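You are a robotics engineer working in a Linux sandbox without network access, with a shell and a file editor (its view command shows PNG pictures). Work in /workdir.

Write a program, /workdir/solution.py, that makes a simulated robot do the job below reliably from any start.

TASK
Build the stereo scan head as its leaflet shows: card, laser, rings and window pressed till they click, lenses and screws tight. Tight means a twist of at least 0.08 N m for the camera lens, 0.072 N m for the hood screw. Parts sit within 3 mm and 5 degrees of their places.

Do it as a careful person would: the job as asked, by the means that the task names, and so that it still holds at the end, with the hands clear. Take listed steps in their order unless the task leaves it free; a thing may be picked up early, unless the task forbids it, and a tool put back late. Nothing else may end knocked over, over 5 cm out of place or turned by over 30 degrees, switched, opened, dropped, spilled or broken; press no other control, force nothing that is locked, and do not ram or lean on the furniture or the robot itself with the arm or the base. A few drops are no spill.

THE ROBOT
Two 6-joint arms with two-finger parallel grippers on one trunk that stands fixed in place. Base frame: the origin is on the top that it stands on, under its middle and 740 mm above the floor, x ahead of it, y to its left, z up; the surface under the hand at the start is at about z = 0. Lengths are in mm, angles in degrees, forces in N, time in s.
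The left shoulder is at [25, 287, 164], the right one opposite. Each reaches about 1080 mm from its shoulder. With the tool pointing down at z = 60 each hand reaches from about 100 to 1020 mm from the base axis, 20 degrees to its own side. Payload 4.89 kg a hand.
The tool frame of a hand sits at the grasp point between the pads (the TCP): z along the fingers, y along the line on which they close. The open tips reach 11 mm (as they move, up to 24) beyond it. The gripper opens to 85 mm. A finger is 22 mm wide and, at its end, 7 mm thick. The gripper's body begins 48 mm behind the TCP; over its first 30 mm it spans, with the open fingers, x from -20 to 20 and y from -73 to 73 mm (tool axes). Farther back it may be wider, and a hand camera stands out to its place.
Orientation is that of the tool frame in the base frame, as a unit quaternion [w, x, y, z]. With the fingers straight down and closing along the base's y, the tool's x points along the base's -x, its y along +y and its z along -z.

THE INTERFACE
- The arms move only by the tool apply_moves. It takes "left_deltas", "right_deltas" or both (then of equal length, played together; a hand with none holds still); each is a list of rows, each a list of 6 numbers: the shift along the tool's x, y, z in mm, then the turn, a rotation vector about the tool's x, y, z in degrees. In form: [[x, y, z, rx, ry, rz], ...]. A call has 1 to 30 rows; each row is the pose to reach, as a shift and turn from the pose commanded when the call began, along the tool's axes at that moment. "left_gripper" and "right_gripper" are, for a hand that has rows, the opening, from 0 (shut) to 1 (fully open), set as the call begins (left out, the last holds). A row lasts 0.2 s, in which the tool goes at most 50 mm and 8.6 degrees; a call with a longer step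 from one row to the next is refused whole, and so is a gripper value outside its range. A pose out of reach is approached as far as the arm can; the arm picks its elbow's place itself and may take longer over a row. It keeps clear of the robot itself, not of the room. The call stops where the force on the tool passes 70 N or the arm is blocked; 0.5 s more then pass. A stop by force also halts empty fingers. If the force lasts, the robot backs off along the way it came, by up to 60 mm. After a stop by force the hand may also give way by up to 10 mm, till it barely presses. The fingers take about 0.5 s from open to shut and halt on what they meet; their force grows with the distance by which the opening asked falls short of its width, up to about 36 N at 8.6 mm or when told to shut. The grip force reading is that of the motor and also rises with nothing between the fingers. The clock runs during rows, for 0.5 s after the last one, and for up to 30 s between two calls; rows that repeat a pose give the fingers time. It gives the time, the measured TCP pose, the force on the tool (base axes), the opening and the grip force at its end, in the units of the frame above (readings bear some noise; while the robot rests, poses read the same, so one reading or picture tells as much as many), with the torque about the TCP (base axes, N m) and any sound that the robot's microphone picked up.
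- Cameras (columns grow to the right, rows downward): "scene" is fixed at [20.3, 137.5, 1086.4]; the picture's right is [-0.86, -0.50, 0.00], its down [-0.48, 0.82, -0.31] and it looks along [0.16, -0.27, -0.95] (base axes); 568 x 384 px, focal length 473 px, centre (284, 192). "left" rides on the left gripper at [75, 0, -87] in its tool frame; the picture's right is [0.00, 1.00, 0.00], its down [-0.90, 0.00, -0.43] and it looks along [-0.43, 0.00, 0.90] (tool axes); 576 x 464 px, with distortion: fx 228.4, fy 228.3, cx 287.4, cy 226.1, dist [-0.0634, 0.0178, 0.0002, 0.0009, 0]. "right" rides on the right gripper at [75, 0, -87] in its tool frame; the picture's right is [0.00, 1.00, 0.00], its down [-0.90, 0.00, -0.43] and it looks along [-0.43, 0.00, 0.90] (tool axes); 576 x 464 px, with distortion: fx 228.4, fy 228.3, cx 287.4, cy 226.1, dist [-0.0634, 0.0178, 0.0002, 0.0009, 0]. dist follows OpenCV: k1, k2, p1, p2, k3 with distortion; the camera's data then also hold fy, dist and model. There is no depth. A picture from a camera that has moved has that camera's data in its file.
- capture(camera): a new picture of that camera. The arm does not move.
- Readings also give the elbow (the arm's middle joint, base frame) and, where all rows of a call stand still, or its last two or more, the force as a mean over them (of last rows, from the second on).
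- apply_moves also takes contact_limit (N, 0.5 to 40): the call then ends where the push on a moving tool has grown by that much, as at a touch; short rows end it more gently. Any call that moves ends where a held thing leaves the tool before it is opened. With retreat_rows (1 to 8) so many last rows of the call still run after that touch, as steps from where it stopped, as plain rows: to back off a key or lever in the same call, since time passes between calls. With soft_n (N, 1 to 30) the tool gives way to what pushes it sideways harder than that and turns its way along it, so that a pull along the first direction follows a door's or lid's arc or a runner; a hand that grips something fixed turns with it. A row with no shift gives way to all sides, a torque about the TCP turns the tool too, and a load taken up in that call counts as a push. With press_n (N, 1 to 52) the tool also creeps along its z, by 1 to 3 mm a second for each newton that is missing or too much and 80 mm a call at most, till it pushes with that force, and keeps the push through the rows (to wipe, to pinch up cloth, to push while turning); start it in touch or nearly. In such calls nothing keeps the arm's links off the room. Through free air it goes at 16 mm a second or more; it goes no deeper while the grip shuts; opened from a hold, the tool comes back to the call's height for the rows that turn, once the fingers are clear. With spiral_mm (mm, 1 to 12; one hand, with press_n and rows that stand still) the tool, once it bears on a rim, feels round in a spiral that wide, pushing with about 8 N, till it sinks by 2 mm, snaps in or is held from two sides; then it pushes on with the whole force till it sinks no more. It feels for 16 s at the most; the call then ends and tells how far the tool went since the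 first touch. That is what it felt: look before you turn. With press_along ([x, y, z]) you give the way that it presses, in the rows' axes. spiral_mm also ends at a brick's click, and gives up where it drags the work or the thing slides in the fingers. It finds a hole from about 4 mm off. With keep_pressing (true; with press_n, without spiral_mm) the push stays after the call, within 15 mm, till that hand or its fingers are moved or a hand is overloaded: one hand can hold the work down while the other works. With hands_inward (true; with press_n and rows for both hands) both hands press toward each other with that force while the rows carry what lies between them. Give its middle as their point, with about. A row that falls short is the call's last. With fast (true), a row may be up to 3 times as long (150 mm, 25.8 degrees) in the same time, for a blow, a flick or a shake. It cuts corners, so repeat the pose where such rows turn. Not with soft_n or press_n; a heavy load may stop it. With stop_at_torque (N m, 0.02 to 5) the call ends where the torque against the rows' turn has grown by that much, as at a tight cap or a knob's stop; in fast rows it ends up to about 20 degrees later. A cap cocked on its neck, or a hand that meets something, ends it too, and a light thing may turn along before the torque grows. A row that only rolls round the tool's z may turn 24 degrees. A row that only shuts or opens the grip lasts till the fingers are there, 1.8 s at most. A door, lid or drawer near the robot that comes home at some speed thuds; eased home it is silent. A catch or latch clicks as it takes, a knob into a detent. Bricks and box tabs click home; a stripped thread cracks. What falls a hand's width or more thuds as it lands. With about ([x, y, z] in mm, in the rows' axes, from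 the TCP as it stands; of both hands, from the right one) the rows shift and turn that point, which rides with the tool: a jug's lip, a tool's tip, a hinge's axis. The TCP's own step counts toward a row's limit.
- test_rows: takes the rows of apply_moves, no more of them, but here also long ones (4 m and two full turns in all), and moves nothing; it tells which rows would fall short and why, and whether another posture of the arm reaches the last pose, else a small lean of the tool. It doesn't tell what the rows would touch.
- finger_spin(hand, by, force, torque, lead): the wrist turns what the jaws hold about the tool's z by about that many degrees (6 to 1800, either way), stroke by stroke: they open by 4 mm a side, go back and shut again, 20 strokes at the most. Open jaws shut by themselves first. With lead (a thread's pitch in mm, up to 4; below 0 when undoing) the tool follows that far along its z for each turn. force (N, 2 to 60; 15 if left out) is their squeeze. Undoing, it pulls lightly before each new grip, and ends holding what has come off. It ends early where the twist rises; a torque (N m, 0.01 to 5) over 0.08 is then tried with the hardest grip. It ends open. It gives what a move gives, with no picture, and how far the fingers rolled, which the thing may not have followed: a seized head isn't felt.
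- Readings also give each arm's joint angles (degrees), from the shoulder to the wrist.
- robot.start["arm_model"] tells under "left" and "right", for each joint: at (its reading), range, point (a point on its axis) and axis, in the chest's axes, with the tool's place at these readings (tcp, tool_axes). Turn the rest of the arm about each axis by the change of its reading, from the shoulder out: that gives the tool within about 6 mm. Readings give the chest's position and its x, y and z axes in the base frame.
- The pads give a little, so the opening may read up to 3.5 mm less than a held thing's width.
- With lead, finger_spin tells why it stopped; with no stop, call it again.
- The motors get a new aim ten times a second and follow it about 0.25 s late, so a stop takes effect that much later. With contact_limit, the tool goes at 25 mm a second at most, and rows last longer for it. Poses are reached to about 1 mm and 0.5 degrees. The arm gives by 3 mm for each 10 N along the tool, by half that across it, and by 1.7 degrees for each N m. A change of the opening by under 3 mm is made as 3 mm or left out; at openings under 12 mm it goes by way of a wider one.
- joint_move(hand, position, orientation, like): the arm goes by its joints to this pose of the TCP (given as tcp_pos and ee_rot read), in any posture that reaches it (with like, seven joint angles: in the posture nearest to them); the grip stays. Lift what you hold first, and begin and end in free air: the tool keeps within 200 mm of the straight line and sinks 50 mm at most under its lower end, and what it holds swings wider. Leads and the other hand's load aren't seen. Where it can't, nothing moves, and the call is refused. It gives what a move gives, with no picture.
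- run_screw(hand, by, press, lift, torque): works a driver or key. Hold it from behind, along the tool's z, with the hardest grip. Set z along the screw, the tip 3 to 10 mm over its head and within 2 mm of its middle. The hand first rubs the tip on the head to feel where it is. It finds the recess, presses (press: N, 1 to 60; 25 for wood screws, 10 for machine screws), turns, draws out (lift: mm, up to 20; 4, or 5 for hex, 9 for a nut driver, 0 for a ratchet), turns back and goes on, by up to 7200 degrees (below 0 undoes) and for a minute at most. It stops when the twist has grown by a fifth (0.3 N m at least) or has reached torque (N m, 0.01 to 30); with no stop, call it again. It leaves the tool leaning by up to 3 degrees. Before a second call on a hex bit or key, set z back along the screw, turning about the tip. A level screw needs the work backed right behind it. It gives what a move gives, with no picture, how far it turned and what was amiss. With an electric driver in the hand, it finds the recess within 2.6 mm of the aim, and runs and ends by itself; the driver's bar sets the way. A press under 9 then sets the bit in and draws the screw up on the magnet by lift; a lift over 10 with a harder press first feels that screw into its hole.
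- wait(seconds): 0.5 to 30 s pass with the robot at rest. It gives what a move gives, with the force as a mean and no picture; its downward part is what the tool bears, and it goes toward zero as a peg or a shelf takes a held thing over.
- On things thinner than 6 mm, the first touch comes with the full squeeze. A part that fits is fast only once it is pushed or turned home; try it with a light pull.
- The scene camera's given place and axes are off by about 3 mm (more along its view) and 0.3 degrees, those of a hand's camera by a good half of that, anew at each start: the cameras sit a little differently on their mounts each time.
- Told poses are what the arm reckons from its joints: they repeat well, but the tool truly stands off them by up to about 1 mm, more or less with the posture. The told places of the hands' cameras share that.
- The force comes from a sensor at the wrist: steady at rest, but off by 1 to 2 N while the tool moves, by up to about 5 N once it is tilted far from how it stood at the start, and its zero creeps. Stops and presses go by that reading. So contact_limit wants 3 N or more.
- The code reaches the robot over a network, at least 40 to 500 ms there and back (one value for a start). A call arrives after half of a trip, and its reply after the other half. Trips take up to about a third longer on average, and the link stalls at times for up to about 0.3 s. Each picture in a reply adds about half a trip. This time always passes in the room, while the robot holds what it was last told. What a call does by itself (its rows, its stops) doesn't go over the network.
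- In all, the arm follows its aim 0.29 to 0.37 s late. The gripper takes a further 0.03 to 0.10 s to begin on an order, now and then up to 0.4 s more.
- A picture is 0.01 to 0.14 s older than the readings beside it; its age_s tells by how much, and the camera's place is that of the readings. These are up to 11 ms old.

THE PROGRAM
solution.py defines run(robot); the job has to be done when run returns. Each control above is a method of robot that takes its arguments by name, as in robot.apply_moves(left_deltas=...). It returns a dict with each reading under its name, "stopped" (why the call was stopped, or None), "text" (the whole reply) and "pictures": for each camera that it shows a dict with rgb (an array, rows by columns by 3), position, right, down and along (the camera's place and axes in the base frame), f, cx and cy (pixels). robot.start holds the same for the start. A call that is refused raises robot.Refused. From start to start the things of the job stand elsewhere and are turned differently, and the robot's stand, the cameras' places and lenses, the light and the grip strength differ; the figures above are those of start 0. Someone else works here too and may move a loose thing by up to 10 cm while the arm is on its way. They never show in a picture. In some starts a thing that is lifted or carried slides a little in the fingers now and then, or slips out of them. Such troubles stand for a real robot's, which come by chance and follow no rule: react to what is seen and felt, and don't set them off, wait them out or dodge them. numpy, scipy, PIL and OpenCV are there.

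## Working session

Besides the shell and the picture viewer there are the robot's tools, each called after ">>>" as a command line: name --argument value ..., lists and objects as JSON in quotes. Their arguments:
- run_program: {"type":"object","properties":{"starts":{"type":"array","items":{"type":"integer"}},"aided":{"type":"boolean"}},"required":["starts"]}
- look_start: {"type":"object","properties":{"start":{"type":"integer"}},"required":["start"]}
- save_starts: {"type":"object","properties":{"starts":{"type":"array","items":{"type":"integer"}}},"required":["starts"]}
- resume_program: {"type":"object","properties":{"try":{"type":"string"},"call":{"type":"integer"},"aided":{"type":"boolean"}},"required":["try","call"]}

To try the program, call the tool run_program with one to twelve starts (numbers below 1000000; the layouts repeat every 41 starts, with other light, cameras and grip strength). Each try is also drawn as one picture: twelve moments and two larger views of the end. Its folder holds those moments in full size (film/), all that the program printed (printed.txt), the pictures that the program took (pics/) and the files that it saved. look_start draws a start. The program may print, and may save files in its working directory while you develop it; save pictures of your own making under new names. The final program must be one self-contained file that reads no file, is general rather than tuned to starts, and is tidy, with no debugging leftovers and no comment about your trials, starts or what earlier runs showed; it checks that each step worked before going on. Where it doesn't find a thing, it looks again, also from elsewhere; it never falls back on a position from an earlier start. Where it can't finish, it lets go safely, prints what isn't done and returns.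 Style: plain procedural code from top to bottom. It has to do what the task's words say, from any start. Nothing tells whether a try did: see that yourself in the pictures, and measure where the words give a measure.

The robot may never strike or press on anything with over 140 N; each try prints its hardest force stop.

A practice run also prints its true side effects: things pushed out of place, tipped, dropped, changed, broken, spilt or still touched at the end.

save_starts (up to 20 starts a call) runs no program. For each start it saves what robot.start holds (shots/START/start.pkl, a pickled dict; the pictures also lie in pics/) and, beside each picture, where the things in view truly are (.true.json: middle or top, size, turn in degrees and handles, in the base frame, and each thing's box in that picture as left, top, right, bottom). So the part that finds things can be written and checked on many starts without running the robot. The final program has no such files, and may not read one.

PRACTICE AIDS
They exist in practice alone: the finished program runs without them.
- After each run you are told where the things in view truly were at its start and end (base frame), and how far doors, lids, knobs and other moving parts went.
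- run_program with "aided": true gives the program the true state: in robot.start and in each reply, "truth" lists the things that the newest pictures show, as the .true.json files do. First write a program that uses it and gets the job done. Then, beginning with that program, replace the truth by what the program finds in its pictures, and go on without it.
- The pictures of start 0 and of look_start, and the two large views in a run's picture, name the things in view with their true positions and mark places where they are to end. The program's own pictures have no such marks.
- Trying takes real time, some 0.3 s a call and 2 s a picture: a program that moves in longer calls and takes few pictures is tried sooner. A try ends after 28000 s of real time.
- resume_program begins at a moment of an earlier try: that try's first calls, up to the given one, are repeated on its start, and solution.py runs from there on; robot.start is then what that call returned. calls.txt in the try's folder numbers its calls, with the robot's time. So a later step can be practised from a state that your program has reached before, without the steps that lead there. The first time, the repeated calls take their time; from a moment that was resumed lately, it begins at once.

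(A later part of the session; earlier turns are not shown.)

```bash
cd /workdir; cat src/d_motion.py src/e_finding.py
```

```text
# ---------------------------------------------------------------- what the program knows

now = {}                                    # the latest readings
heard = []                                  # the sounds so far
aim = {}                                    # the pose last commanded for each tool
held = {hand: None for hand in HANDS}       # the thing in each hand
things = []                                 # kind, pose and state: loose, held, started (on its thread) or fitted
bench = {"fixtures": [], "points": None, "clutter": None, "mirages": [], "misses": [], "upset": set()}
chance = np.random.default_rng(0)


def take_in(reply):
    now.update(reply)
    heard.extend(line for line in reply["text"].splitlines() if line.startswith("heard"))
    return reply


def standing(*but):
    """The things that are on the bench or in the head, but for these."""
    return [thing for thing in things if thing["state"] != "held" and not any(thing is other for other in but)]


def forget(thing):
    things[:] = [other for other in things if other is not thing]
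    for hand in HANDS:
        if held[hand] is thing:
            held[hand] = None


def tool(hand):
    w, x, y, z = now[hand + "_ee_rot"]
    return frame(now[hand + "_tcp_pos"], Rotation.from_quat([x, y, z, w]).as_matrix())


def joints(hand):
    return np.delete(np.array(now[hand + "_joint angles"], float), 2)


def opening(hand):
    return float(now[hand + "_width"])


def pose_of(thing):
    for hand in HANDS:
        if held[hand] is thing:
            return tool(hand) @ thing["grasp"]
    return thing["pose"]


# ---------------------------------------------------------------- the arms
# The left arm is the mirror image of the right one, so the formulas are those of the right.

MIRROR = {"left": np.diag([1.0, -1.0, 1.0, 1.0]), "right": np.eye(4)}
SHOULDER = np.array([60.0, -420.0, 164.0])
UPPER_ARM, FOREARM, SIDESTEP, WRIST, HAND = 425.0, 392.0, 134.0, 100.0, 242.0
JOINT_LOW = np.array([-166, -90, 8, -60, 14, -170])
JOINT_HIGH = np.array([166, 108, 157.5, 268, 166, 170])
PARKS = np.array([[-30, -15, 85, 70, 90, 0], [-160, -10, 20, 10, 90, 0], [-90, -10, 20, 10, 90, 0]], float)
TALLEST_PART = 48.0
TRUNK = [drum(100, 0, 56), block(180, 56, 56, 112, x=-18), block(322, 60, 112, 1500, x=-139)]
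WALLS = [block(200, 4000, 0, 2000, x=790), block(4000, 200, 0, 2000, y=850)]    # the bench stands in a corner
PLINTHS = [drum(192, 0, 200, x=60, y=side * 420) for side in (1, -1)]


def solve_arm(hand, pose):
    """Joint angles that put the tool at pose (elbow up), or None."""
    pose = MIRROR[hand] @ pose @ MIRROR[hand]
    across, along = pose[:3, 0], pose[:3, 2]
    wrist = pose[:3, 3] - HAND * along - SHOULDER
    radius = np.hypot(wrist[0], wrist[1])
    if radius < SIDESTEP + 20:
        return None
    pan = np.arctan2(wrist[1], wrist[0]) - np.arcsin(SIDESTEP / radius)
    out, side = np.array([np.cos(pan), np.sin(pan), 0]), np.array([-np.sin(pan), np.cos(pan), 0])
    pitch = np.arctan2(-along @ out, -along[2])
    link = np.cos(pitch) * out - np.sin(pitch) * UP
    ahead, high = (wrist - WRIST * link) @ out, (wrist - WRIST * link)[2]
    bend = (ahead ** 2 + high ** 2 - UPPER_ARM ** 2 - FOREARM ** 2) / (2 * UPPER_ARM * FOREARM)
    if abs(bend) > 1:
        return None
    elbow = np.arccos(bend)
    lift = np.arctan2(ahead, high) - np.arctan2(FOREARM * np.sin(elbow), UPPER_ARM + FOREARM * bend)
    roll = np.arctan2(across @ np.cross(link, along), -across @ link)
    angles = np.degrees([pan, lift, elbow, lift + elbow - pitch, np.arccos(np.clip(along @ side, -1, 1)), roll])
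    return angles if (angles > JOINT_LOW).all() and (angles < JOINT_HIGH).all() else None


def place_arm(hand, postures):
    """For each row of joint angles: the tool's pose, and the arm's links as balls."""
    pan, lift, elbow, nod, swing, roll = np.radians(np.atleast_2d(postures)).T[..., None]
    out = np.hstack([np.cos(pan), np.sin(pan), 0 * pan])
    side = np.cross(UP, out)
    upper = UPPER_ARM * (np.sin(lift) * out + np.cos(lift) * UP)
    lower = FOREARM * (np.sin(lift + elbow) * out + np.cos(lift + elbow) * UP)
    pitch = lift + elbow - nod
    link = np.cos(pitch) * out - np.sin(pitch) * UP
    along = np.cos(swing) * side - np.sin(swing) * (np.sin(pitch) * out + np.cos(pitch) * UP)
    across = np.sin(roll) * np.cross(link, along) - np.cos(roll) * link
    first = SHOULDER + upper + lower
    last = first + SIDESTEP * side + WRIST * link
    poses = np.tile(np.eye(4), (len(out), 1, 1))
    poses[:, :3] = np.stack([across, np.cross(along, across), along, last + HAND * along], -1)
    balls = [(SHOULDER + 0 * out - down * UP, 72) for down in (0, 60, 120)]
    balls += [(SHOULDER + step * side, 64) for step in (70, 115, 152)]
    balls += [(SHOULDER + 138 * side + share * upper, 54) for share in np.linspace(0.14, 0.86, 7)]
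    balls += [(SHOULDER + step * side + upper, 66) for step in (10, 75, 145)]
    balls += [(SHOULDER + 7 * side + upper + share * lower, 48) for share in np.linspace(0.15, 0.88, 7)]
    balls += [(first + step * side, 46) for step in (-12, 35, 85)]
    balls += [(last + step * link, 46) for step in (-115, -70, -35)]
    balls += [(last + step * along, 44) for step in (-20, 20, 60)]
    centres = np.stack([centre for centre, _ in balls], 1) @ MIRROR[hand][:3, :3]
    return MIRROR[hand] @ poses @ MIRROR[hand], centres, np.array([radius for _, radius in balls], float)


def arm_balls(hand, postures, width, load=None):
    """Centres and radii of the links, the hand and its load, and the number of link balls."""
    poses, centres, radii = place_arm(hand, postures)
    local = gripper_balls(width)
    if load is not None:
        extra = balls_of(MODELS[load["kind"]])
        local = np.vstack([local, np.c_[carry(load["grasp"], extra[:, :3]), extra[:, 3]]])
    riding = np.einsum("nij,kj->nki", poses[:, :3, :3], local[:, :3]) + poses[:, None, :3, 3]
    return np.concatenate([centres, riding], 1), np.r_[radii, local[:, 3]], len(radii)


def gaps(centres, radii, others, other_radii):
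    """Least distance between two sets of balls, for each posture."""
    square = ((centres ** 2).sum(-1)[..., None] + (others ** 2).sum(-1)[..., None, :]
              - 2 * centres @ np.swapaxes(others, -1, -2))
    return (np.sqrt(np.maximum(square, 0)) - radii[:, None] - other_radii).min((-1, -2))


def clearance(hand, postures, width=None, load="held", skip=(), partner="present"):
    """Free space (mm) round the arm in each posture, less the margin that its links need."""
    load = held[hand] if isinstance(load, str) else load
    centres, radii, links = arm_balls(hand, postures, opening(hand) if width is None else width, load)
    padded = radii + np.where(np.arange(len(radii)) < links, 6, np.clip(radii - 8, 0, 4))
    free = [(centres[:, 3:, 2] - padded[3:] + 25 * (radii[3:] < 8)).min(1),
            gaps(centres[:, links - 3:], radii[links - 3:], centres[:, :16], radii[:16]) - 29,
            gaps(centres[:, links:], radii[links:], centres[:, 16:links - 6], radii[16:links - 6]) - 8]
    if partner is not None:
        other = OTHER[hand]
        posture = joints(other) if isinstance(partner, str) else partner
        theirs, their_radii, _ = arm_balls(other, posture, opening(other), held[other])
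        free.append(gaps(centres, padded, theirs[0], their_radii) - 12)
    obstacles = [(thing["pose"], MODELS[thing["kind"]]["solids"], 0) for thing in standing(*skip)]
    free += [(distance_to(plinth, centres[:, links - 6:]) - radii[links - 6:]).min(1) for plinth in PLINTHS]
    obstacles += [(np.eye(4), TRUNK + WALLS, 4), *[(pose, solids, 4) for pose, solids in bench["fixtures"]]]
    for pose, solids, margin in obstacles:
        local = carry(inverse(pose), centres[:, 3:])
        free += [(distance_to(solid, local) - padded[3:]).min(1) - margin for solid in solids]
    if bench["clutter"] is not None:
        free.append((clutter_distance(centres[:, 3:]) - padded[3:]).min(1))
    return np.min(free, axis=0)


def room(hand, poses, width, load=None, skip=()):
    """The least clearance of the hand in these poses, the other arm aside; -inf out of reach."""
    postures = [solve_arm(hand, pose) for pose in poses]
    if any(posture is None for posture in postures):
        return -np.inf
    return clearance(hand, np.array(postures), width, load, skip, None).min()


def between(start, end, step=3.0):
    return np.linspace(start, end, int(np.abs(end - start).max() / step) + 2)


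def margins(hand, postures):
    """For each posture: the free space round the arm, and how high it stays over the tallest part."""
    centres, radii, _ = arm_balls(hand, postures, opening(hand), held[hand])
    return np.c_[clearance(hand, postures), (centres[:, 3:, 2] - radii[3:]).min(1) - TALLEST_PART]


def plan(hand, goal):
    """Postures from the present one to goal that keep clear of everything, or None."""
    start = joints(hand)
    ends = np.minimum(margins(hand, np.array([start, goal])), 14) - 1.5

    def passable(a, b):
        path = between(a, b, 1.5)
        need = np.minimum(*[free + 0.7 * np.abs(path - end).max(1)[:, None] for free, end in zip(ends, (start, goal))])
        return all((margins(hand, path[i::4]) >= np.minimum(need[i::4], 14)).all() for i in (2, 0, 1, 3) if len(path) > i)

    if passable(start, goal):
        return [start, goal]
    trees = [[[start]], [[goal]]]
    poses = place_arm(hand, np.array([start, goal]))[0]
    raised = [solve_arm(hand, shift(z=rise) @ pose) for rise in (50, 110, 200) for pose in poses]
    raised += [np.r_[end[0], PARKS[1, 1:5], end[5]] for end in (start, goal)]
    for attempt in range(260):
        if attempt < len(raised):
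            via = raised[attempt]
        else:
            via = start + chance.uniform() * (goal - start)
            via += chance.normal(size=6) * (25, 18, 25, 20, 12, 50) * chance.uniform(0.3, 1.5)
            via = np.clip(via - (0, 8, 8, 16, 0, 0), JOINT_LOW, JOINT_HIGH)
        if via is None or margins(hand, via).min() < 14:
            continue
        reached = []
        for tree in trees:
            nearest = sorted(tree, key=lambda branch: np.abs(branch[-1] - via).sum())[:3]
            branch = next((branch for branch in nearest if passable(branch[-1], via)), None)
            if branch is not None:
                tree.append(branch + [via])
                reached.append(tree[-1])
        if len(reached) == 2:
            route = reached[0] + reached[1][-2::-1]
            for i in range(len(route) - 2, 0, -1):
                if passable(route[i - 1], route[i + 1]):
                    del route[i]
            return route
    return None


# ---------------------------------------------------------------- moving

PLAY = np.array([0.45, 0.45, 0.45, 0.25, 0.25, 0.25])   # how far a tool may rest from its aim


def play(robot, hand, poses, **options):
    """Run the tool through these poses, one row each. Returns the last reply."""
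    while poses:
        rows = [untwist(inverse(aim[hand]) @ pose) for pose in poses[:30]]
        wide = [i for i, row in enumerate(rows) if np.linalg.norm(row[3:]) > 150]
        rows = rows[:wide[0]] if wide else rows
        reply = take_in(robot.apply_moves(**{hand + "_deltas": np.round(rows, 3).tolist()}, **options))
        aim[hand], poses = poses[len(rows) - 1], poses[len(rows):]
        error = untwist(inverse(aim[hand]) @ tool(hand))
        aim[hand] = tool(hand) if reply["stopped"] else aim[hand] @ twist(error - np.clip(error, -PLAY, PLAY))
        check_load(robot, hand, reply["stopped"] or "")
        if reply["stopped"] or np.linalg.norm(error[:3]) > 15:
            break
    return reply


def check_load(robot, hand, stop):
    """Notice when the thing has slipped out of the fingers, or nearly."""
    thing = held[hand]
    if thing is not None and "left the tool" in stop:
        take_in(robot.wait(seconds=1.5))
    if thing is not None and opening(hand) < max(0.6 * thing["width"] - 1, 1.0):
        thing.update(pose=pose_of(thing), state="loose", astray=True)
        held[hand] = None
        bench["upset"].add(thing["kind"])
        raise Trouble(f"the {thing['kind']} slipped out of the {hand} hand")
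    if thing is not None and "left the tool" in stop:
        thing["misfit"] = True
        raise Trouble(f"the {thing['kind']} slid in the {hand} hand")


def straight(start, end, speed):
    """Poses along the straight line from start to end, at speed (mm/s) or a little less."""
    change = untwist(inverse(start) @ end)
    count = int(max(np.linalg.norm(change[:3]) / (0.2 * speed), np.linalg.norm(change[3:]) / 8)) + 1
    return [start @ twist(change * (i + 1) / count) for i in range(count)]


def glide(robot, hand, goal, speed=120, **options):
    return play(robot, hand, straight(aim[hand], goal, speed), **options)


def arrived(hand, goal):
    error = untwist(inverse(goal) @ tool(hand))
    return np.linalg.norm(error[:3]) < 8 and np.linalg.norm(error[3:]) < 2


def follow(robot, hand, dense):
    """Go along a dense run of postures, easing in and out."""
    poses = place_arm(hand, dense)[0]
    turned = Rotation.from_matrix(np.swapaxes(poses[:-1, :3, :3], 1, 2) @ poses[1:, :3, :3]).magnitude()
    stride = 40 if held[hand] is None else 26
    effort = np.maximum.reduce([np.linalg.norm(np.diff(poses[:, :3, 3], axis=0), axis=1) / stride,
                                np.degrees(turned) / 7.2, np.abs(np.diff(dense, axis=0)).max(1) / 10])
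    done = np.r_[0, np.cumsum(effort)]
    pace = np.ones(int(np.ceil(done[-1])) + 2)
    pace[[0, -1]] = 0.4
    marks = np.cumsum(pace)[:-1] / pace.sum() * done[-1]
    stops = np.array([np.interp(marks, done, column) for column in dense.T]).T
    play(robot, hand, [*place_arm(hand, stops)[0], poses[-1]])


def go_to(robot, hand, posture):
    """Take the arm to a posture by a free way; if it is held up, it backs off. Tells whether it got there."""
    route = plan(hand, posture)
    if route is None:
        return False
    path = np.vstack([between(a, b, 0.5) for a, b in zip(route, route[1:])])
    follow(robot, hand, path)
    if arrived(hand, place_arm(hand, posture)[0][0]):
        return True
    aim[hand], reached = tool(hand), np.abs(path - joints(hand)).max(1).argmin()
    follow(robot, hand, np.vstack([between(joints(hand), path[reached], 0.5), path[reached::-1][:60]]))
    return False


def travel(robot, hand, goal):
    """Take the tool to the pose goal; the other arm steps aside if it must."""
    posture = solve_arm(hand, goal)
    if posture is None:
        raise Trouble(f"the {hand} hand cannot reach a pose")
    for attempt in range(3):
        if attempt == 2:
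            park(robot, hand)
        give_way(robot, OTHER[hand], posture, attempt > 0)
        if go_to(robot, hand, posture):
            return
    raise Trouble(f"the {hand} hand finds no free way")


def park(robot, hand, posture=PARKS[0]):
    return np.abs(joints(hand) - posture).max() < 3 or go_to(robot, hand, posture)


def room_left(hand, posture, postures):
    """How far this arm, in posture, stays from the other one in its postures."""
    mine, radii, _ = arm_balls(hand, posture, 85)
    theirs, their_radii, _ = arm_balls(OTHER[hand], np.array(postures), 85)
    return gaps(theirs, their_radii, mine[0], radii).min()


def give_way(robot, hand, posture, surely):
    """Park this arm, if it can be done, where it leaves the other one room on its way to posture."""
    way = between(joints(OTHER[hand]), posture, 8)
    options = [PARKS[1], PARKS[0]] if surely else [joints(hand), *PARKS]
    for option in sorted(options, key=lambda option: -min(room_left(hand, option, way), 50)):
        if park(robot, hand, option):
            return


def set_grip(robot, hand, width):
    """Open or shut the fingers to width (mm) and wait till they are there."""
    return play(robot, hand, [aim[hand]], **{hand + "_gripper": float(np.clip(width / 85, 0, 1))})


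def snap(robot, hand):
    """A new picture from this hand's camera, with what it holds and where the arms are."""
    shot = develop(robot.capture(camera=hand)["pictures"][hand], hand, tool(hand), opening(hand))
    shot["load"] = [(pose_of(held[hand]), MODELS[held[hand]["kind"]]["solids"])] if held[hand] else []
    shot["arms"] = [arm_balls(side, joints(side), opening(side))[:2] for side in HANDS]
    return shot


# ---------------------------------------------------------------- finding things by shape and colour

COLOURS = ("red", "copper", "yellow", "blue", "green", "dark", "hole", "grey", "slate", "steel", "metal", "light", "open")


def ramp(value, low, high):
    return np.clip((value - low) / (high - low), 0, 1)


def colours_of(shot):
    """How well each pixel fits each of COLOURS (0 to 1)."""
    if "colours" not in shot:
        red, green, blue, coolness = cv2.split(shot["layers"][:LOWEST_ROW] / FULL["int16"])
        light, top = (red + green + blue) / 3, np.maximum(np.maximum(red, green), blue) + 0.08
        warm, sallow, cool = (red - green) / top, (green - blue) / top, (blue - red) / top
        hues = [ramp(warm, 0.25, 0.4) * ramp(sallow, 0.18, 0.08), ramp(warm, 0.14, 0.24) * ramp(sallow, 0.06, 0.15),
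                ramp(sallow, 0.2, 0.35) * ramp(warm, 0.32, 0.2) * ramp(cool, -0.15, -0.3), ramp(cool, 0.33, 0.48),
                ramp(warm, -0.12, -0.27) * ramp(sallow, 0.02, 0.13)]
        plain = 1 - np.maximum.reduce(hues)
        around = cv2.blur(cv2.morphologyEx(cv2.blur(coolness, (3, 3)), cv2.MORPH_OPEN, np.ones((21, 21))), (9, 9))
        steel = ramp(coolness - np.maximum(around, -0.04), 0.025, 0.09) * ramp(light, 0.15, 0.3)
        tones = [ramp(light, 0.45, 0.3) * plain, ramp(light, 0.65, 0.4),
                 ramp(light, 0.1, 0.2) * ramp(light, 0.9, 0.78) * ramp(cool, -0.01, 0.06) * plain,
                 ramp(coolness, 0.05, 0.11) * ramp(light, 0.2, 0.3) * plain,
                 steel * plain, ramp(light, 0.25, 0.45) * plain, ramp(light, 0.55, 0.72) * plain,
                 ramp(light, 0.25, 0.45) * np.maximum(ramp(cool, 0.08, 0.03), ramp(light, 0.8, 0.9)) * (1 - hues[1])]
        shot["colours"] = [np.uint8(255 * fit + 0.5) for fit in hues + tones]
    return shot["colours"]


def swatches(model):
    """Points on and round a thing that tell it in a picture: place, normal, colour and group.

    The groups below zero form a halo just outside the body, where the bench should show.
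    """
    if "swatches" not in model:
        solids = model["solids"]
        low = np.min([solid["middle"] - solid["half"] for solid in solids], 0) - 6
        high = np.max([solid["middle"] + solid["half"] for solid in solids], 0) + 6
        cloud = np.random.default_rng(0).uniform(low, high, (60000, 3))

        def depth(points):
            return np.min([distance_to(solid, points) for solid in solids], 0)

        cloud = cloud[(np.abs(depth(cloud) - 3) < 3) & (cloud[:, 2] > model.get("sunk", -9))]
        normals = unit(np.stack([depth(cloud + 0.01 * axis) - depth(cloud) for axis in np.eye(3)], 1))
        skin = cloud - depth(cloud)[:, None] * normals
        group = np.argmin([distance_to(solid, cloud) for solid in solids], 0)
        names = np.array([str(solid["colour"]) for solid in solids], "U8")[group]
        names[(np.abs(normals[:, 2]) > 0.01) & (np.abs(normals[:, 2]) < 0.99)] = "None"
        for index, mark in enumerate(model.get("marks", ())):
            inside = distance_to(dict(mark, half=mark["half"] + (0, 0, 99)), skin)
            level = (normals[:, 2] > 0.9) & (np.abs(skin[:, 2] - mark["middle"][2] - mark["half"][2]) < 0.5)
            names[level & (inside < 1)] = "None"
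            well = level & (inside < -0.4 * mark["half"][0])
            names[well], group[well] = mark["colour"], len(solids) + index
        rows = []
        for index in np.unique(group):
            mine = np.flatnonzero((group == index) & np.isin(names, COLOURS))[:60 if index < len(solids) else 12]
            rows.append(np.c_[skin[mine] - 0.8 * normals[mine], normals[mine],
                              [COLOURS.index(name) for name in names[mine]], [index] * len(mine)])
        if model["body"]:
            sides = np.c_[normals, -normals].argmax(1)
            for side in range(6):
                mine = np.flatnonzero(sides == side)[:24]
                rows.append(np.c_[skin[mine] + 3.5 * normals[mine], normals[mine],
                                  [COLOURS.index(model["body"])] * len(mine), [-1 - side] * len(mine)])
        model["swatches"] = np.vstack(rows)
    return model["swatches"]


def likeness(model, poses, shots, strictness=2.0):
    """How well the pictures show the thing in each of these poses (0 to 1).

    The higher the strictness, the more a single patch of the wrong colour counts.
    """
    marks, poses = swatches(model), np.asarray(poses)
    colour, group = marks[:, 6].astype(int), marks[:, 7].astype(int)
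    members, halo = (group[:, None] == np.unique(group)).astype(float), group < 0
    points = marks[:, :3] @ np.swapaxes(poses[:, :3, :3], 1, 2) + poses[:, None, :3, 3]
    normals = marks[:, 3:6] @ np.swapaxes(poses[:, :3, :3], 1, 2)
    found, seen = 0.0, 0.0
    for shot in shots:
        facing = (unit(camera(shot)[:3, 3] - points) * normals).sum(-1)
        pixels = project(shot, points)
        weight = np.where(halo, ramp(np.abs(facing), 0.45, 0.25), ramp(facing, 0.15, 0.6))
        weight *= sample(unhidden(shot), pixels)
        fits = np.empty(weight.shape)
        for index in np.unique(colour):
            fits[:, colour == index] = sample(colours_of(shot)[index], pixels[:, colour == index])
        if halo.any():
            fits[:, halo] = (1 - fits[:, halo]) * (0.5 + 0.5 * sample(colours_of(shot)[-1], pixels[:, halo]))
        found += (weight * fits) @ members
        seen += weight @ members
    say = np.minimum(seen / (3 * len(shots)), 1)
    badness = (say * (0.1 + 0.9 * found / (seen + 1e-6)) ** -strictness).sum(1) / (say.sum(1) + 1e-6)
    return ramp(say.sum(1), 0.5, 2) / (badness + 1e-6) ** (1 / strictness)


def best_shots(shots, point, count=4, aslant=0.0):
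    """The pictures of one hand that show this point nearest, from about that far (mm) off its plumb line."""
    merit = []
    for shot in shots:
        way = camera(shot)[:3, 3] - point
        seen = sample(unhidden(shot), project(shot, np.array([[point]])))[0, 0]
        merit.append(seen / np.hypot(1.5 * (np.hypot(*way[:2]) - aslant), way[2]))
    hand = shots[int(np.argmax(merit))]["hand"]
    ranked = [i for i in np.argsort(merit)[::-1] if merit[i] > 0.62 * max(merit) > 0]
    return [shots[i] for i in ranked if shots[i]["hand"] == hand][:count]


def blobs(shots, colour, height, radius, zone):
    """Middles of the blobs of that colour and size in the zone (x0, x1, y0, y1), the clearest first."""
    step = 1.5 if radius < 8 else 2.0
    grid = np.mgrid[zone[0]:zone[1]:step, zone[2]:zone[3]:step, height:height + 0.5][..., 0].transpose(1, 2, 0)
    found, seen = 0.0, 1e-4
    for shot in shots:
        pixels = project(shot, grid)
        weight = sample(unhidden(shot), pixels) * unit(camera(shot)[:3, 3] - grid)[..., 2] ** 6
        found, seen = found + weight * sample(colours_of(shot)[COLOURS.index(colour)], pixels), seen + weight
    plan_view = np.float32(found / seen)
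    inner, outer = (cv2.GaussianBlur(plan_view, (0, 0), share * radius / step) for share in (0.7, 1.5))
    peaks = (inner - outer == cv2.dilate(inner - outer, np.ones((int(2 * radius / step) + 1,) * 2))) & (inner - outer > 0.04)
    return grid[peaks][np.argsort((outer - inner)[peaks])]


def at_rest(places, rest):
    """Poses of a thing that lies in this way at these places (x, y, yaw)."""
    cosine, sine = np.cos(np.radians(places[:, 2])), np.sin(np.radians(places[:, 2]))
    ground = np.tile(np.eye(4), (len(places), 1, 1))
    ground[:, 0, 0], ground[:, 0, 1], ground[:, 1, 0], ground[:, 1, 1] = cosine, -sine, sine, cosine
    ground[:, :2, 3] = places[:, :2]
    return ground @ rest


def climb(model, rest, place, shots, steps, turning):
    """The pose near place (x, y, yaw) in which the thing is most like its pictures."""
    swing = np.degrees(1 / max(np.abs(swatches(model)[:, :3] - middle_of(model)).max(), 10))
    moves = np.array(list(itertools.product((0, -1, 1), (0, -1, 1), (0, -swing, swing) if turning else (0,))))
    for step in steps:
        for _ in range(5):
            scores = likeness(model, at_rest(place + step * moves, rest), shots, 0.3)
            place = place + step * moves[scores.argmax()]
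            if scores.argmax() == 0:
                break
    return at_rest(place[None], rest)[0], scores.max()


def judge(model, pose, shots, screens=(), reaches=(6, 4, 2.5, 2)):
    """Refine the pose of a thing at rest by its edges, and score how well it fits (0 to 1)."""
    centre = carry(pose, middle_of(model))
    turning = model.get("period") != 0 or abs(pose[2, 2]) < 0.9
    refined, share, count = fit(model, pose, shots, (3, 3, 0, 0, 0, 6 * turning), shift(*centre), reaches, screens)
    alike = likeness(model, [refined], shots)[0]
    weight = model.get("by edges", 0.5)
    return {"pose": refined, "alike": alike, "share": share, "score": alike ** (1 - weight) * share ** weight}


def sightings(kind, shots, zone, rests, others=()):
    """Where the pictures seem to show a thing of this kind, apart from the others; the best first."""
    model, found = MODELS[kind], []
    colour, height, radius, *span = model["key"]
    spots = [spot for spot in blobs(shots, colour, height, radius, zone) if not covered(spot[None], others)][:20]
    seeds = [(spot, None) for spot in spots]
    if span:
        seeds = [((a + b) / 2, heading(a - b)) for a, b in itertools.permutations(spots, 2)
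                 if abs(np.linalg.norm(a - b) - span[0]) < 12]
    spread = np.linspace(-1, 1, 3 if span or radius < 30 else 7) * max(radius / 2.5, 3)
    for (spot, bearing), rest in itertools.product(seeds, rests):
        views = best_shots(shots, spot, *model.get("views", (3,)))
        period = model.get("period", 360) if abs(rest[2, 2]) > 0.9 else 360
        yaws = [bearing] if span else np.arange(0, max(period, 1), 18 if radius < 30 else 10)
        places = np.array(list(itertools.product(spot[0] + spread, spot[1] + spread, yaws)))
        scores = likeness(model, at_rest(places, rest), views, 0.3).reshape(-1, len(yaws)) if views else np.zeros((1, 1))
        by_yaw = scores.max(0)
        peaks = np.flatnonzero((by_yaw >= np.maximum(np.roll(by_yaw, 1), np.roll(by_yaw, -1))) & (by_yaw > 0.3))
        for index in peaks[np.argsort(-by_yaw[peaks])][:4]:
            start = places[scores[:, index].argmax() * len(yaws) + index]
            pose, alike = climb(model, rest, start, views, (3.0, 1.0), period > 0)
            if alike > 0.5:
                sighting = judge(model, pose, views, screens_of(others))
                if 0.4 < sighting["score"] < 0.7:
                    again = judge(model, sighting["pose"], views, screens_of(others), (8, 5, 3, 2))
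                    sighting = max(sighting, again, key=lambda result: result["score"])
                found.append(dict(sighting, kind=kind, state="loose"))
    return sorted(found, key=lambda sighting: -sighting["score"])


def screens_of(others):
    return [(pose_of(thing), MODELS[thing["kind"]]["solids"]) for thing in others]


def covered(points, others):
    """Whether one of the points lies within the outline of one of these things, seen from above."""
    column = np.vstack([points * (1, 1, 0) + height * UP for height in (4, 9, 15, 25)])
    return any(distance_to(solid, carry(inverse(pose), column)).min() < 2.5
               for pose, solids in screens_of(others) for solid in solids)


def ribbing(pose, shot):
    """How strongly the top of the heat sink is striped along its x, and along its y."""
    grid = np.mgrid[-10:10:0.4, -10:10:0.4, 34:35][..., 0].transpose(1, 2, 0)
    face = sample(shot["layers"], project(shot, carry(pose, grid)))[..., :3].sum(2)
    return [np.abs(np.diff(face.mean(axis))).mean() for axis in (0, 1)]
```

```bash
cd /workdir; cat src/f_clutter.py src/g_survey.py
```

```text
# ---------------------------------------------------------------- everything else on the bench

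CELL, CORNER, CELLS = 6.0, np.array([-150.0, -960.0, 0.0]), (180, 320, 70)


def depth_points(first, second):
    """Points on textured surfaces above the bench, from two pictures taken side by side."""
    baseline = camera(second)[:3, 3] - camera(first)[:3, 3]
    if baseline @ camera(first)[:3, 0] < 0:
        return depth_points(second, first)
    right = unit(baseline)
    down = unit(np.cross(camera(first)[:3, 2], right))
    rows, columns = np.mgrid[-235:125, -390:310]
    ways = np.stack([columns / 228, rows / 228, np.ones(rows.shape)], -1) @ [right, down, np.cross(right, down)]
    views, usable = [], []
    for shot in (first, second):
        pixels = project(shot, camera(shot)[:3, 3] + 100 * ways)
        views.append(np.uint8(np.clip(200 * sample(shot["layers"], pixels)[..., :3], 0, 255)))
        usable.append(cv2.erode(sample(unhidden(shot), pixels), np.ones((7, 7))) > 0.5)
    matcher = cv2.StereoSGBM_create(0, 80, 5, 500, 2400, 1, 31, 12, 60, 1)
    disparity = matcher.compute(*views) / 16
    partner = np.take_along_axis(usable[1], np.clip(columns + 390 - disparity.astype(int), 0, 699), 1)
    texture = np.abs(cv2.Sobel(views[0], cv2.CV_32F, 1, 0)).max(2) > 40
    good = usable[0] & partner & texture & (disparity > 14)
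    points = camera(first)[:3, 3] + ways[good] * (228 * np.linalg.norm(baseline) / disparity[good, None])
    points = points[points[:, 2] > 13]
    for centres, radii in first["arms"]:
        for centre, radius in zip(centres[0], radii):
            points = points[np.linalg.norm(points - centre, axis=1) > radius + 25]
    return points


def map_clutter():
    """Turn the points that belong to no known thing into a field of distances."""
    points = bench["points"]
    for pose, solids in screens_of(standing()) + [(np.eye(4), TRUNK)]:
        for solid in solids:
            points = points[distance_to(solid, carry(inverse(pose), points)) > 14]
    bench["points"] = points
    cells = np.floor((points - CORNER) / CELL).astype(int)
    counts = np.zeros(CELLS, np.float32)
    np.add.at(counts, tuple(cells[((cells >= 0) & (cells < CELLS)).all(1)].T), 1)
    firm = (counts > 0) & (ndimage.uniform_filter(counts, 3) > 0.9)
    patches = ndimage.label(firm.any(2), np.ones((3, 3)))[0]
    area, tall = (np.bincount(patches.ravel(), firm[..., low:].any(2).ravel()) for low in (0, 8))
    firm &= ((area > 30) | (tall > 2))[patches][..., None]      # small low patches are mismatched shadows
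    squares = np.stack([cv2.distanceTransform(np.uint8(~firm[..., level:].any(2)), cv2.DIST_L2, 0).clip(0, 40) ** 2
                        for level in range(CELLS[2])])
    for level in range(CELLS[2] - 1, 0, -1):
        squares[level] = (squares[:level + 1] + np.arange(level, -1, -1, np.float32)[:, None, None] ** 2).min(0)
    bench["clutter"] = np.moveaxis(CELL * (np.sqrt(squares) - 0.5), 0, 2)


def clutter_distance(points):
    cells = np.moveaxis((points - CORNER) / CELL - 0.5, -1, 0)
    return ndimage.map_coordinates(bench["clutter"], cells, order=1, mode="constant", cval=200)


# ---------------------------------------------------------------- taking stock

BENCH, MIDDLE = (-40, 660, -560, 360), np.array([320.0, -80.0, 0.0])
EASIEST_FIRST = "chassis hood holder driver card module laser window ring lens sink screw".split()
# Where each hand's camera looks the bench over: x, y, z and its lean towards the far side.
OUTLOOKS = {"left": [(290, 150, 390, 35), (380, 200, 300, 0), (380, 0, 300, 0), (240, 0, 300, 0),
                     (110, 0, 300, 0), (100, 200, 300, 0), (240, 200, 300, 0)],
            "right": [(290, -300, 390, 35), (380, -380, 300, 0), (380, -190, 300, 0), (240, -190, 300, 0),
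                      (100, -190, 300, 0), (240, -380, 300, 0)]}


def survey(robot, scatter):
    """Pairs of pictures from all over the bench, taken up to scatter (mm) beside the outlooks."""
    pairs = []
    for hand in HANDS:
        set_grip(robot, hand, 9)
        for x, y, z, lean in OUTLOOKS[hand]:
            first = fingers_down((x, y, z) + chance.uniform(-scatter, scatter, 3) * (1, 1, 0), 0) @ turn(y=-lean) @ shift(-75, 0, 87)
            second = first @ shift(y=45 if hand == "right" else -45)
            if room(hand, [first, second], 9) > 10:
                travel(robot, hand, first)
                pairs.append([snap(robot, hand)])
                glide(robot, hand, second, 200)
                pairs[-1].append(snap(robot, hand))
        park(robot, hand)
    return pairs


def viewpoints(hand, point, height, count):
    """Free poses that show the point to the hand's camera, from headings as far apart as may be."""
    poses = [fingers_down((point[0], point[1], height), yaw) @ shift(x=-30) for yaw in range(-180, 180, 20)]
    poses = [pose for pose in poses if room(hand, [pose], opening(hand), held[hand]) > 15]
    poses.sort(key=lambda pose: solve_arm(hand, pose)[5])
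    if len(poses) > count:
        poses = [poses[int((i + 0.5) * len(poses) / count)] for i in range(count)]
    return poses[::-1] if joints(hand)[5] > 0 else poses


def calibrate(robot, hand, targets, shots):
    """Find how the camera sits on its mount, by looking at one thing from all sides."""
    for target in targets:
        poses = viewpoints(hand, target["pose"][:3, 3], 95, 4)
        if len(poses) < 4 or np.ptp([solve_arm(hand, pose)[5] for pose in poses]) < 120:
            continue
        views = best_shots([shot for shot in shots if shot["hand"] == hand], target["pose"][:3, 3], 3)
        for pose in poses:
            travel(robot, hand, pose)
            views.append(snap(robot, hand))
        _, share, _ = fit(MODELS[target["kind"]], target["pose"], views, (4, 4, 0, 0, 0, 2),
                          reaches=(10, 7, 4, 3, 2, 2), calibrate=True)
        note("calibrated", hand, target["kind"], round(share, 2), untwist(mount[hand]))
        if share > 0.45:
            return
        mount[hand] = np.eye(4)


def rests_of(kind):
    """The ways in which a thing may be lying: only one that has been dropped or put down is not as usual."""
    return MODELS[kind]["rests"][:None if kind in bench["upset"] else 1]


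def recognise(kind, shots, zone, doubt=0.0):
    """Add the things of this kind that the pictures show and that are not yet accounted for."""
    model, others = MODELS[kind], standing()
    found = sightings(kind, shots, zone, rests_of(kind), others)
    if kind == "card":
        found = [sighting for sighting in found if sighting["pose"][2, 2] < 0.9] + cards_in_holder(shots)
    for sighting in found:
        spots = carry(sighting["pose"], balls_of(model)[:, :3])
        if sighting["pose"][2, 2] != model["rests"][0][2, 2]:
            sighting["score"] *= 0.93
        if clutter_distance(spots * (1, 1, 0) + 78 * UP).min() < 12:
            sighting["score"] *= 0.6
        sighting["score"] *= 0.87 ** sum(name == kind and np.linalg.norm(spots.mean(0) - spot) < 18
                                         for name, spot in bench["mirages"])
    for sighting in sorted(found, key=lambda sighting: -sighting["score"]):
        wanted = model["count"] > sum(thing["kind"] == kind for thing in things)
        beside = [other for other in standing() if (kind, other["kind"]) != ("card", "holder")]
        if wanted and sighting["score"] > model.get("sure", 0.6) - doubt and not covered(core_of(sighting), beside):
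            note("found", kind, sighting["score"], sighting["pose"][:3, 3], sighting["pose"][:3, 2])
            things.append(sighting)


def core_of(thing):
    """Points along the middle of a thing."""
    model = MODELS[thing["kind"]]
    return carry(thing["pose"], (balls_of(model)[:, :3] + middle_of(model)) / 2)


def cards_in_holder(shots):
    """The ways in which the card may stand in the holder's slot, with their scores."""
    found = []
    for holder in [thing for thing in things if thing["kind"] == "holder"]:
        views = best_shots(shots, holder["pose"][:3, 3], *MODELS["card"]["views"])
        for first, second in itertools.product((0, 180), repeat=2) if views else ():
            pose = holder["pose"] @ turn(z=first) @ shift(0, -24.6, 4) @ turn(z=second)
            sighting = judge(MODELS["card"], pose, views, screens_of([holder]))
            found.append(dict(sighting, kind="card", state="loose", pose=pose, holder=holder))
    return found


def take_stock(robot):
    """Look the whole bench over: find the head, the loose things and whatever else stands about."""
    first_time = bench["clutter"] is None
    pairs = survey(robot, 0 if first_time else 45)
    shots = [shot for pair in pairs for shot in pair if shot["tool"][2, 2] < -0.95]
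    things[:] = [thing for thing in things if thing["state"] != "loose" or thing.get("misfit") and not thing.get("astray")]
    bench.update(points=np.vstack([depth_points(*pair) for pair in pairs]), fixtures=[])
    if first_time:
        map_clutter()
        targets = []
        for kind in ("chassis", "ring"):
            found = sightings(kind, shots[::2], BENCH, MODELS[kind]["rests"][:1])
            targets += sorted(found, key=lambda sighting: -sighting["share"])[:MODELS[kind]["count"]]
        for hand in HANDS:
            calibrate(robot, hand, [target for target in targets if target["share"] > 0.4], shots)
        bench["points"] = np.vstack([depth_points(*pair) for pair in pairs])
    elif fitted():
        find_head(best_shots(shots, head_pose()[:3, 3], 6))
    map_clutter()
    for doubt, kind in itertools.product((0.0, 0.13), EASIEST_FIRST):
        if MODELS[kind]["count"] > sum(thing["kind"] == kind for thing in things):
            recognise(kind, shots, BENCH, doubt)
    map_clutter()


def look_round(robot, point, count=3):
    """Pictures of the bench round a point, by the hand that gets the better views of it."""
    options = []
    for hand, pull in itertools.product(HANDS, (0.0, 0.25, 0.5)):
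        poses = viewpoints(hand, point + pull * (MIDDLE - point), 170, count)
        merit = len(poses) - 4 * pull - 0.8 * (held[hand] is not None) - np.linalg.norm(tool(hand)[:3, 3] - point) / 2000
        options.append((merit, hand, poses))
    _, hand, poses = max(options, key=lambda option: option[0])
    if held[hand] is None:
        set_grip(robot, hand, 9)
    shots = []
    for pose in poses:
        travel(robot, hand, pose)
        shots.append(snap(robot, hand))
    return shots


def seek(robot, thing):
    """A thing is not where it was: look for it round its last place."""
    kind, point = thing["kind"], carry(thing["pose"], middle_of(MODELS[thing["kind"]]))
    shots = look_round(robot, point * (1, 1, 0))
    forget(thing)
    if fitted() and np.linalg.norm(head_pose()[:3, 3] - point) < 200:
        track_head(shots)
    zone = (point[0] - 240, point[0] + 240, point[1] - 240, point[1] + 240)
    if kind == "card":
        things[:] = [other for other in things if other["kind"] != "holder"]
        recognise("holder", shots, zone)
    recognise(kind, shots, zone)
    map_clutter()


# ---------------------------------------------------------------- keeping track of the head

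EDGED = ("chassis", "sink", "laser", "module", "hood", "ring")     # the parts whose edges mark the head


def fitted():
    return sorted([thing for thing in things if thing["state"] == "fitted"], key=lambda thing: thing["rank"])


def head_pose():
    return fitted()[0]["pose"]


def add_to_head(thing, seat):
    """Count the thing as part of the head, and rebuild the model of what the head looks like."""
    thing.update(pose=head_pose() @ seat if fitted() else thing["pose"], rank=thing.get("rank", len(fitted())))
    thing.update(state="fitted", seat=seat)
    parts, kinds = fitted(), [part["kind"] for part in fitted()]
    model = {"solids": [], "marks": [], "body": None if "hood" in kinds else "grey"}
    for part in parts[kinds.index("hood") if "hood" in kinds else 0:]:
        place = part["seat"][:3, 3]
        model["marks"] = [mark for mark in model["marks"] if np.linalg.norm((mark["middle"] - place)[:2]) > 1]
        for key in ("solids", "marks"):
            model[key] += [dict(solid, middle=solid["middle"] + place, edged=solid["edged"] and part["kind"] in EDGED)
                           for solid in MODELS[part["kind"]].get(key, ())]
    if "hood" in kinds:
        model["solids"][0] = block(234, 58, 0, LEDGE + HOOD_TOP, "light", corner=2)
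    MODELS["head"] = model


def track_head(shots, guesses=()):
    """Follow the head by its edges, from its last pose or the guesses. Tells whether it was there."""
    results = []
    for guess in [head_pose(), *guesses]:
        pose, share, count = fit(MODELS["head"], guess, shots, (3, 3, 0, 0, 0, 2), reaches=(7, 4, 2.5, 2),
                                 screens=shots[0]["load"] if len(shots) == 1 else ())
        results.append((share * (count > 60) + 0.06 * (not results), pose))
        if results[-1][0] > 0.9:
            break
    share, pose = max(results, key=lambda result: result[0])
    note("head", share, len(results), count, untwist(inverse(head_pose()) @ pose))
    if share > 0.6:
        for part in fitted():
            part["pose"] = pose @ part["seat"]
    return share > 0.6


def find_head(shots):
    """Search the pictures for the head, within a hand's length of its last pose."""
    model, (x, y), yaw = MODELS["head"], head_pose()[:2, 3], heading(head_pose()[:3, 0])
    offsets, best = np.arange(-110, 111, 10), []
    for swing in range(-64, 65, 8):
        places = np.array(list(itertools.product(x + offsets, y + offsets, [yaw + swing])))
        scores = likeness(model, at_rest(places, shift()), shots[:3], 0.3)
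        best.append((scores.max(), *places[scores.argmax()]))
    guesses = [climb(model, shift(), np.array(place[1:]), shots[:3], (3.0, 1.0), True)[0] for place in sorted(best)[-4:]]
    return track_head(shots, [guess @ shift(x=along) for guess in guesses[::-1] for along in (0, -6, 6)])


def see_head(robot, shot):
    """Update the head's pose from this picture; if it is not there, look for it."""
    nearby = [head_pose() @ shift(x, y) for x, y in ((5, 0), (-5, 0), (0, 6), (0, -6), (11, 0), (-11, 0))]
    if not track_head([shot], nearby):
        if not find_head(look_round(robot, head_pose()[:3, 3])):
            raise Trouble("the head is not where it was")
        map_clutter()
```

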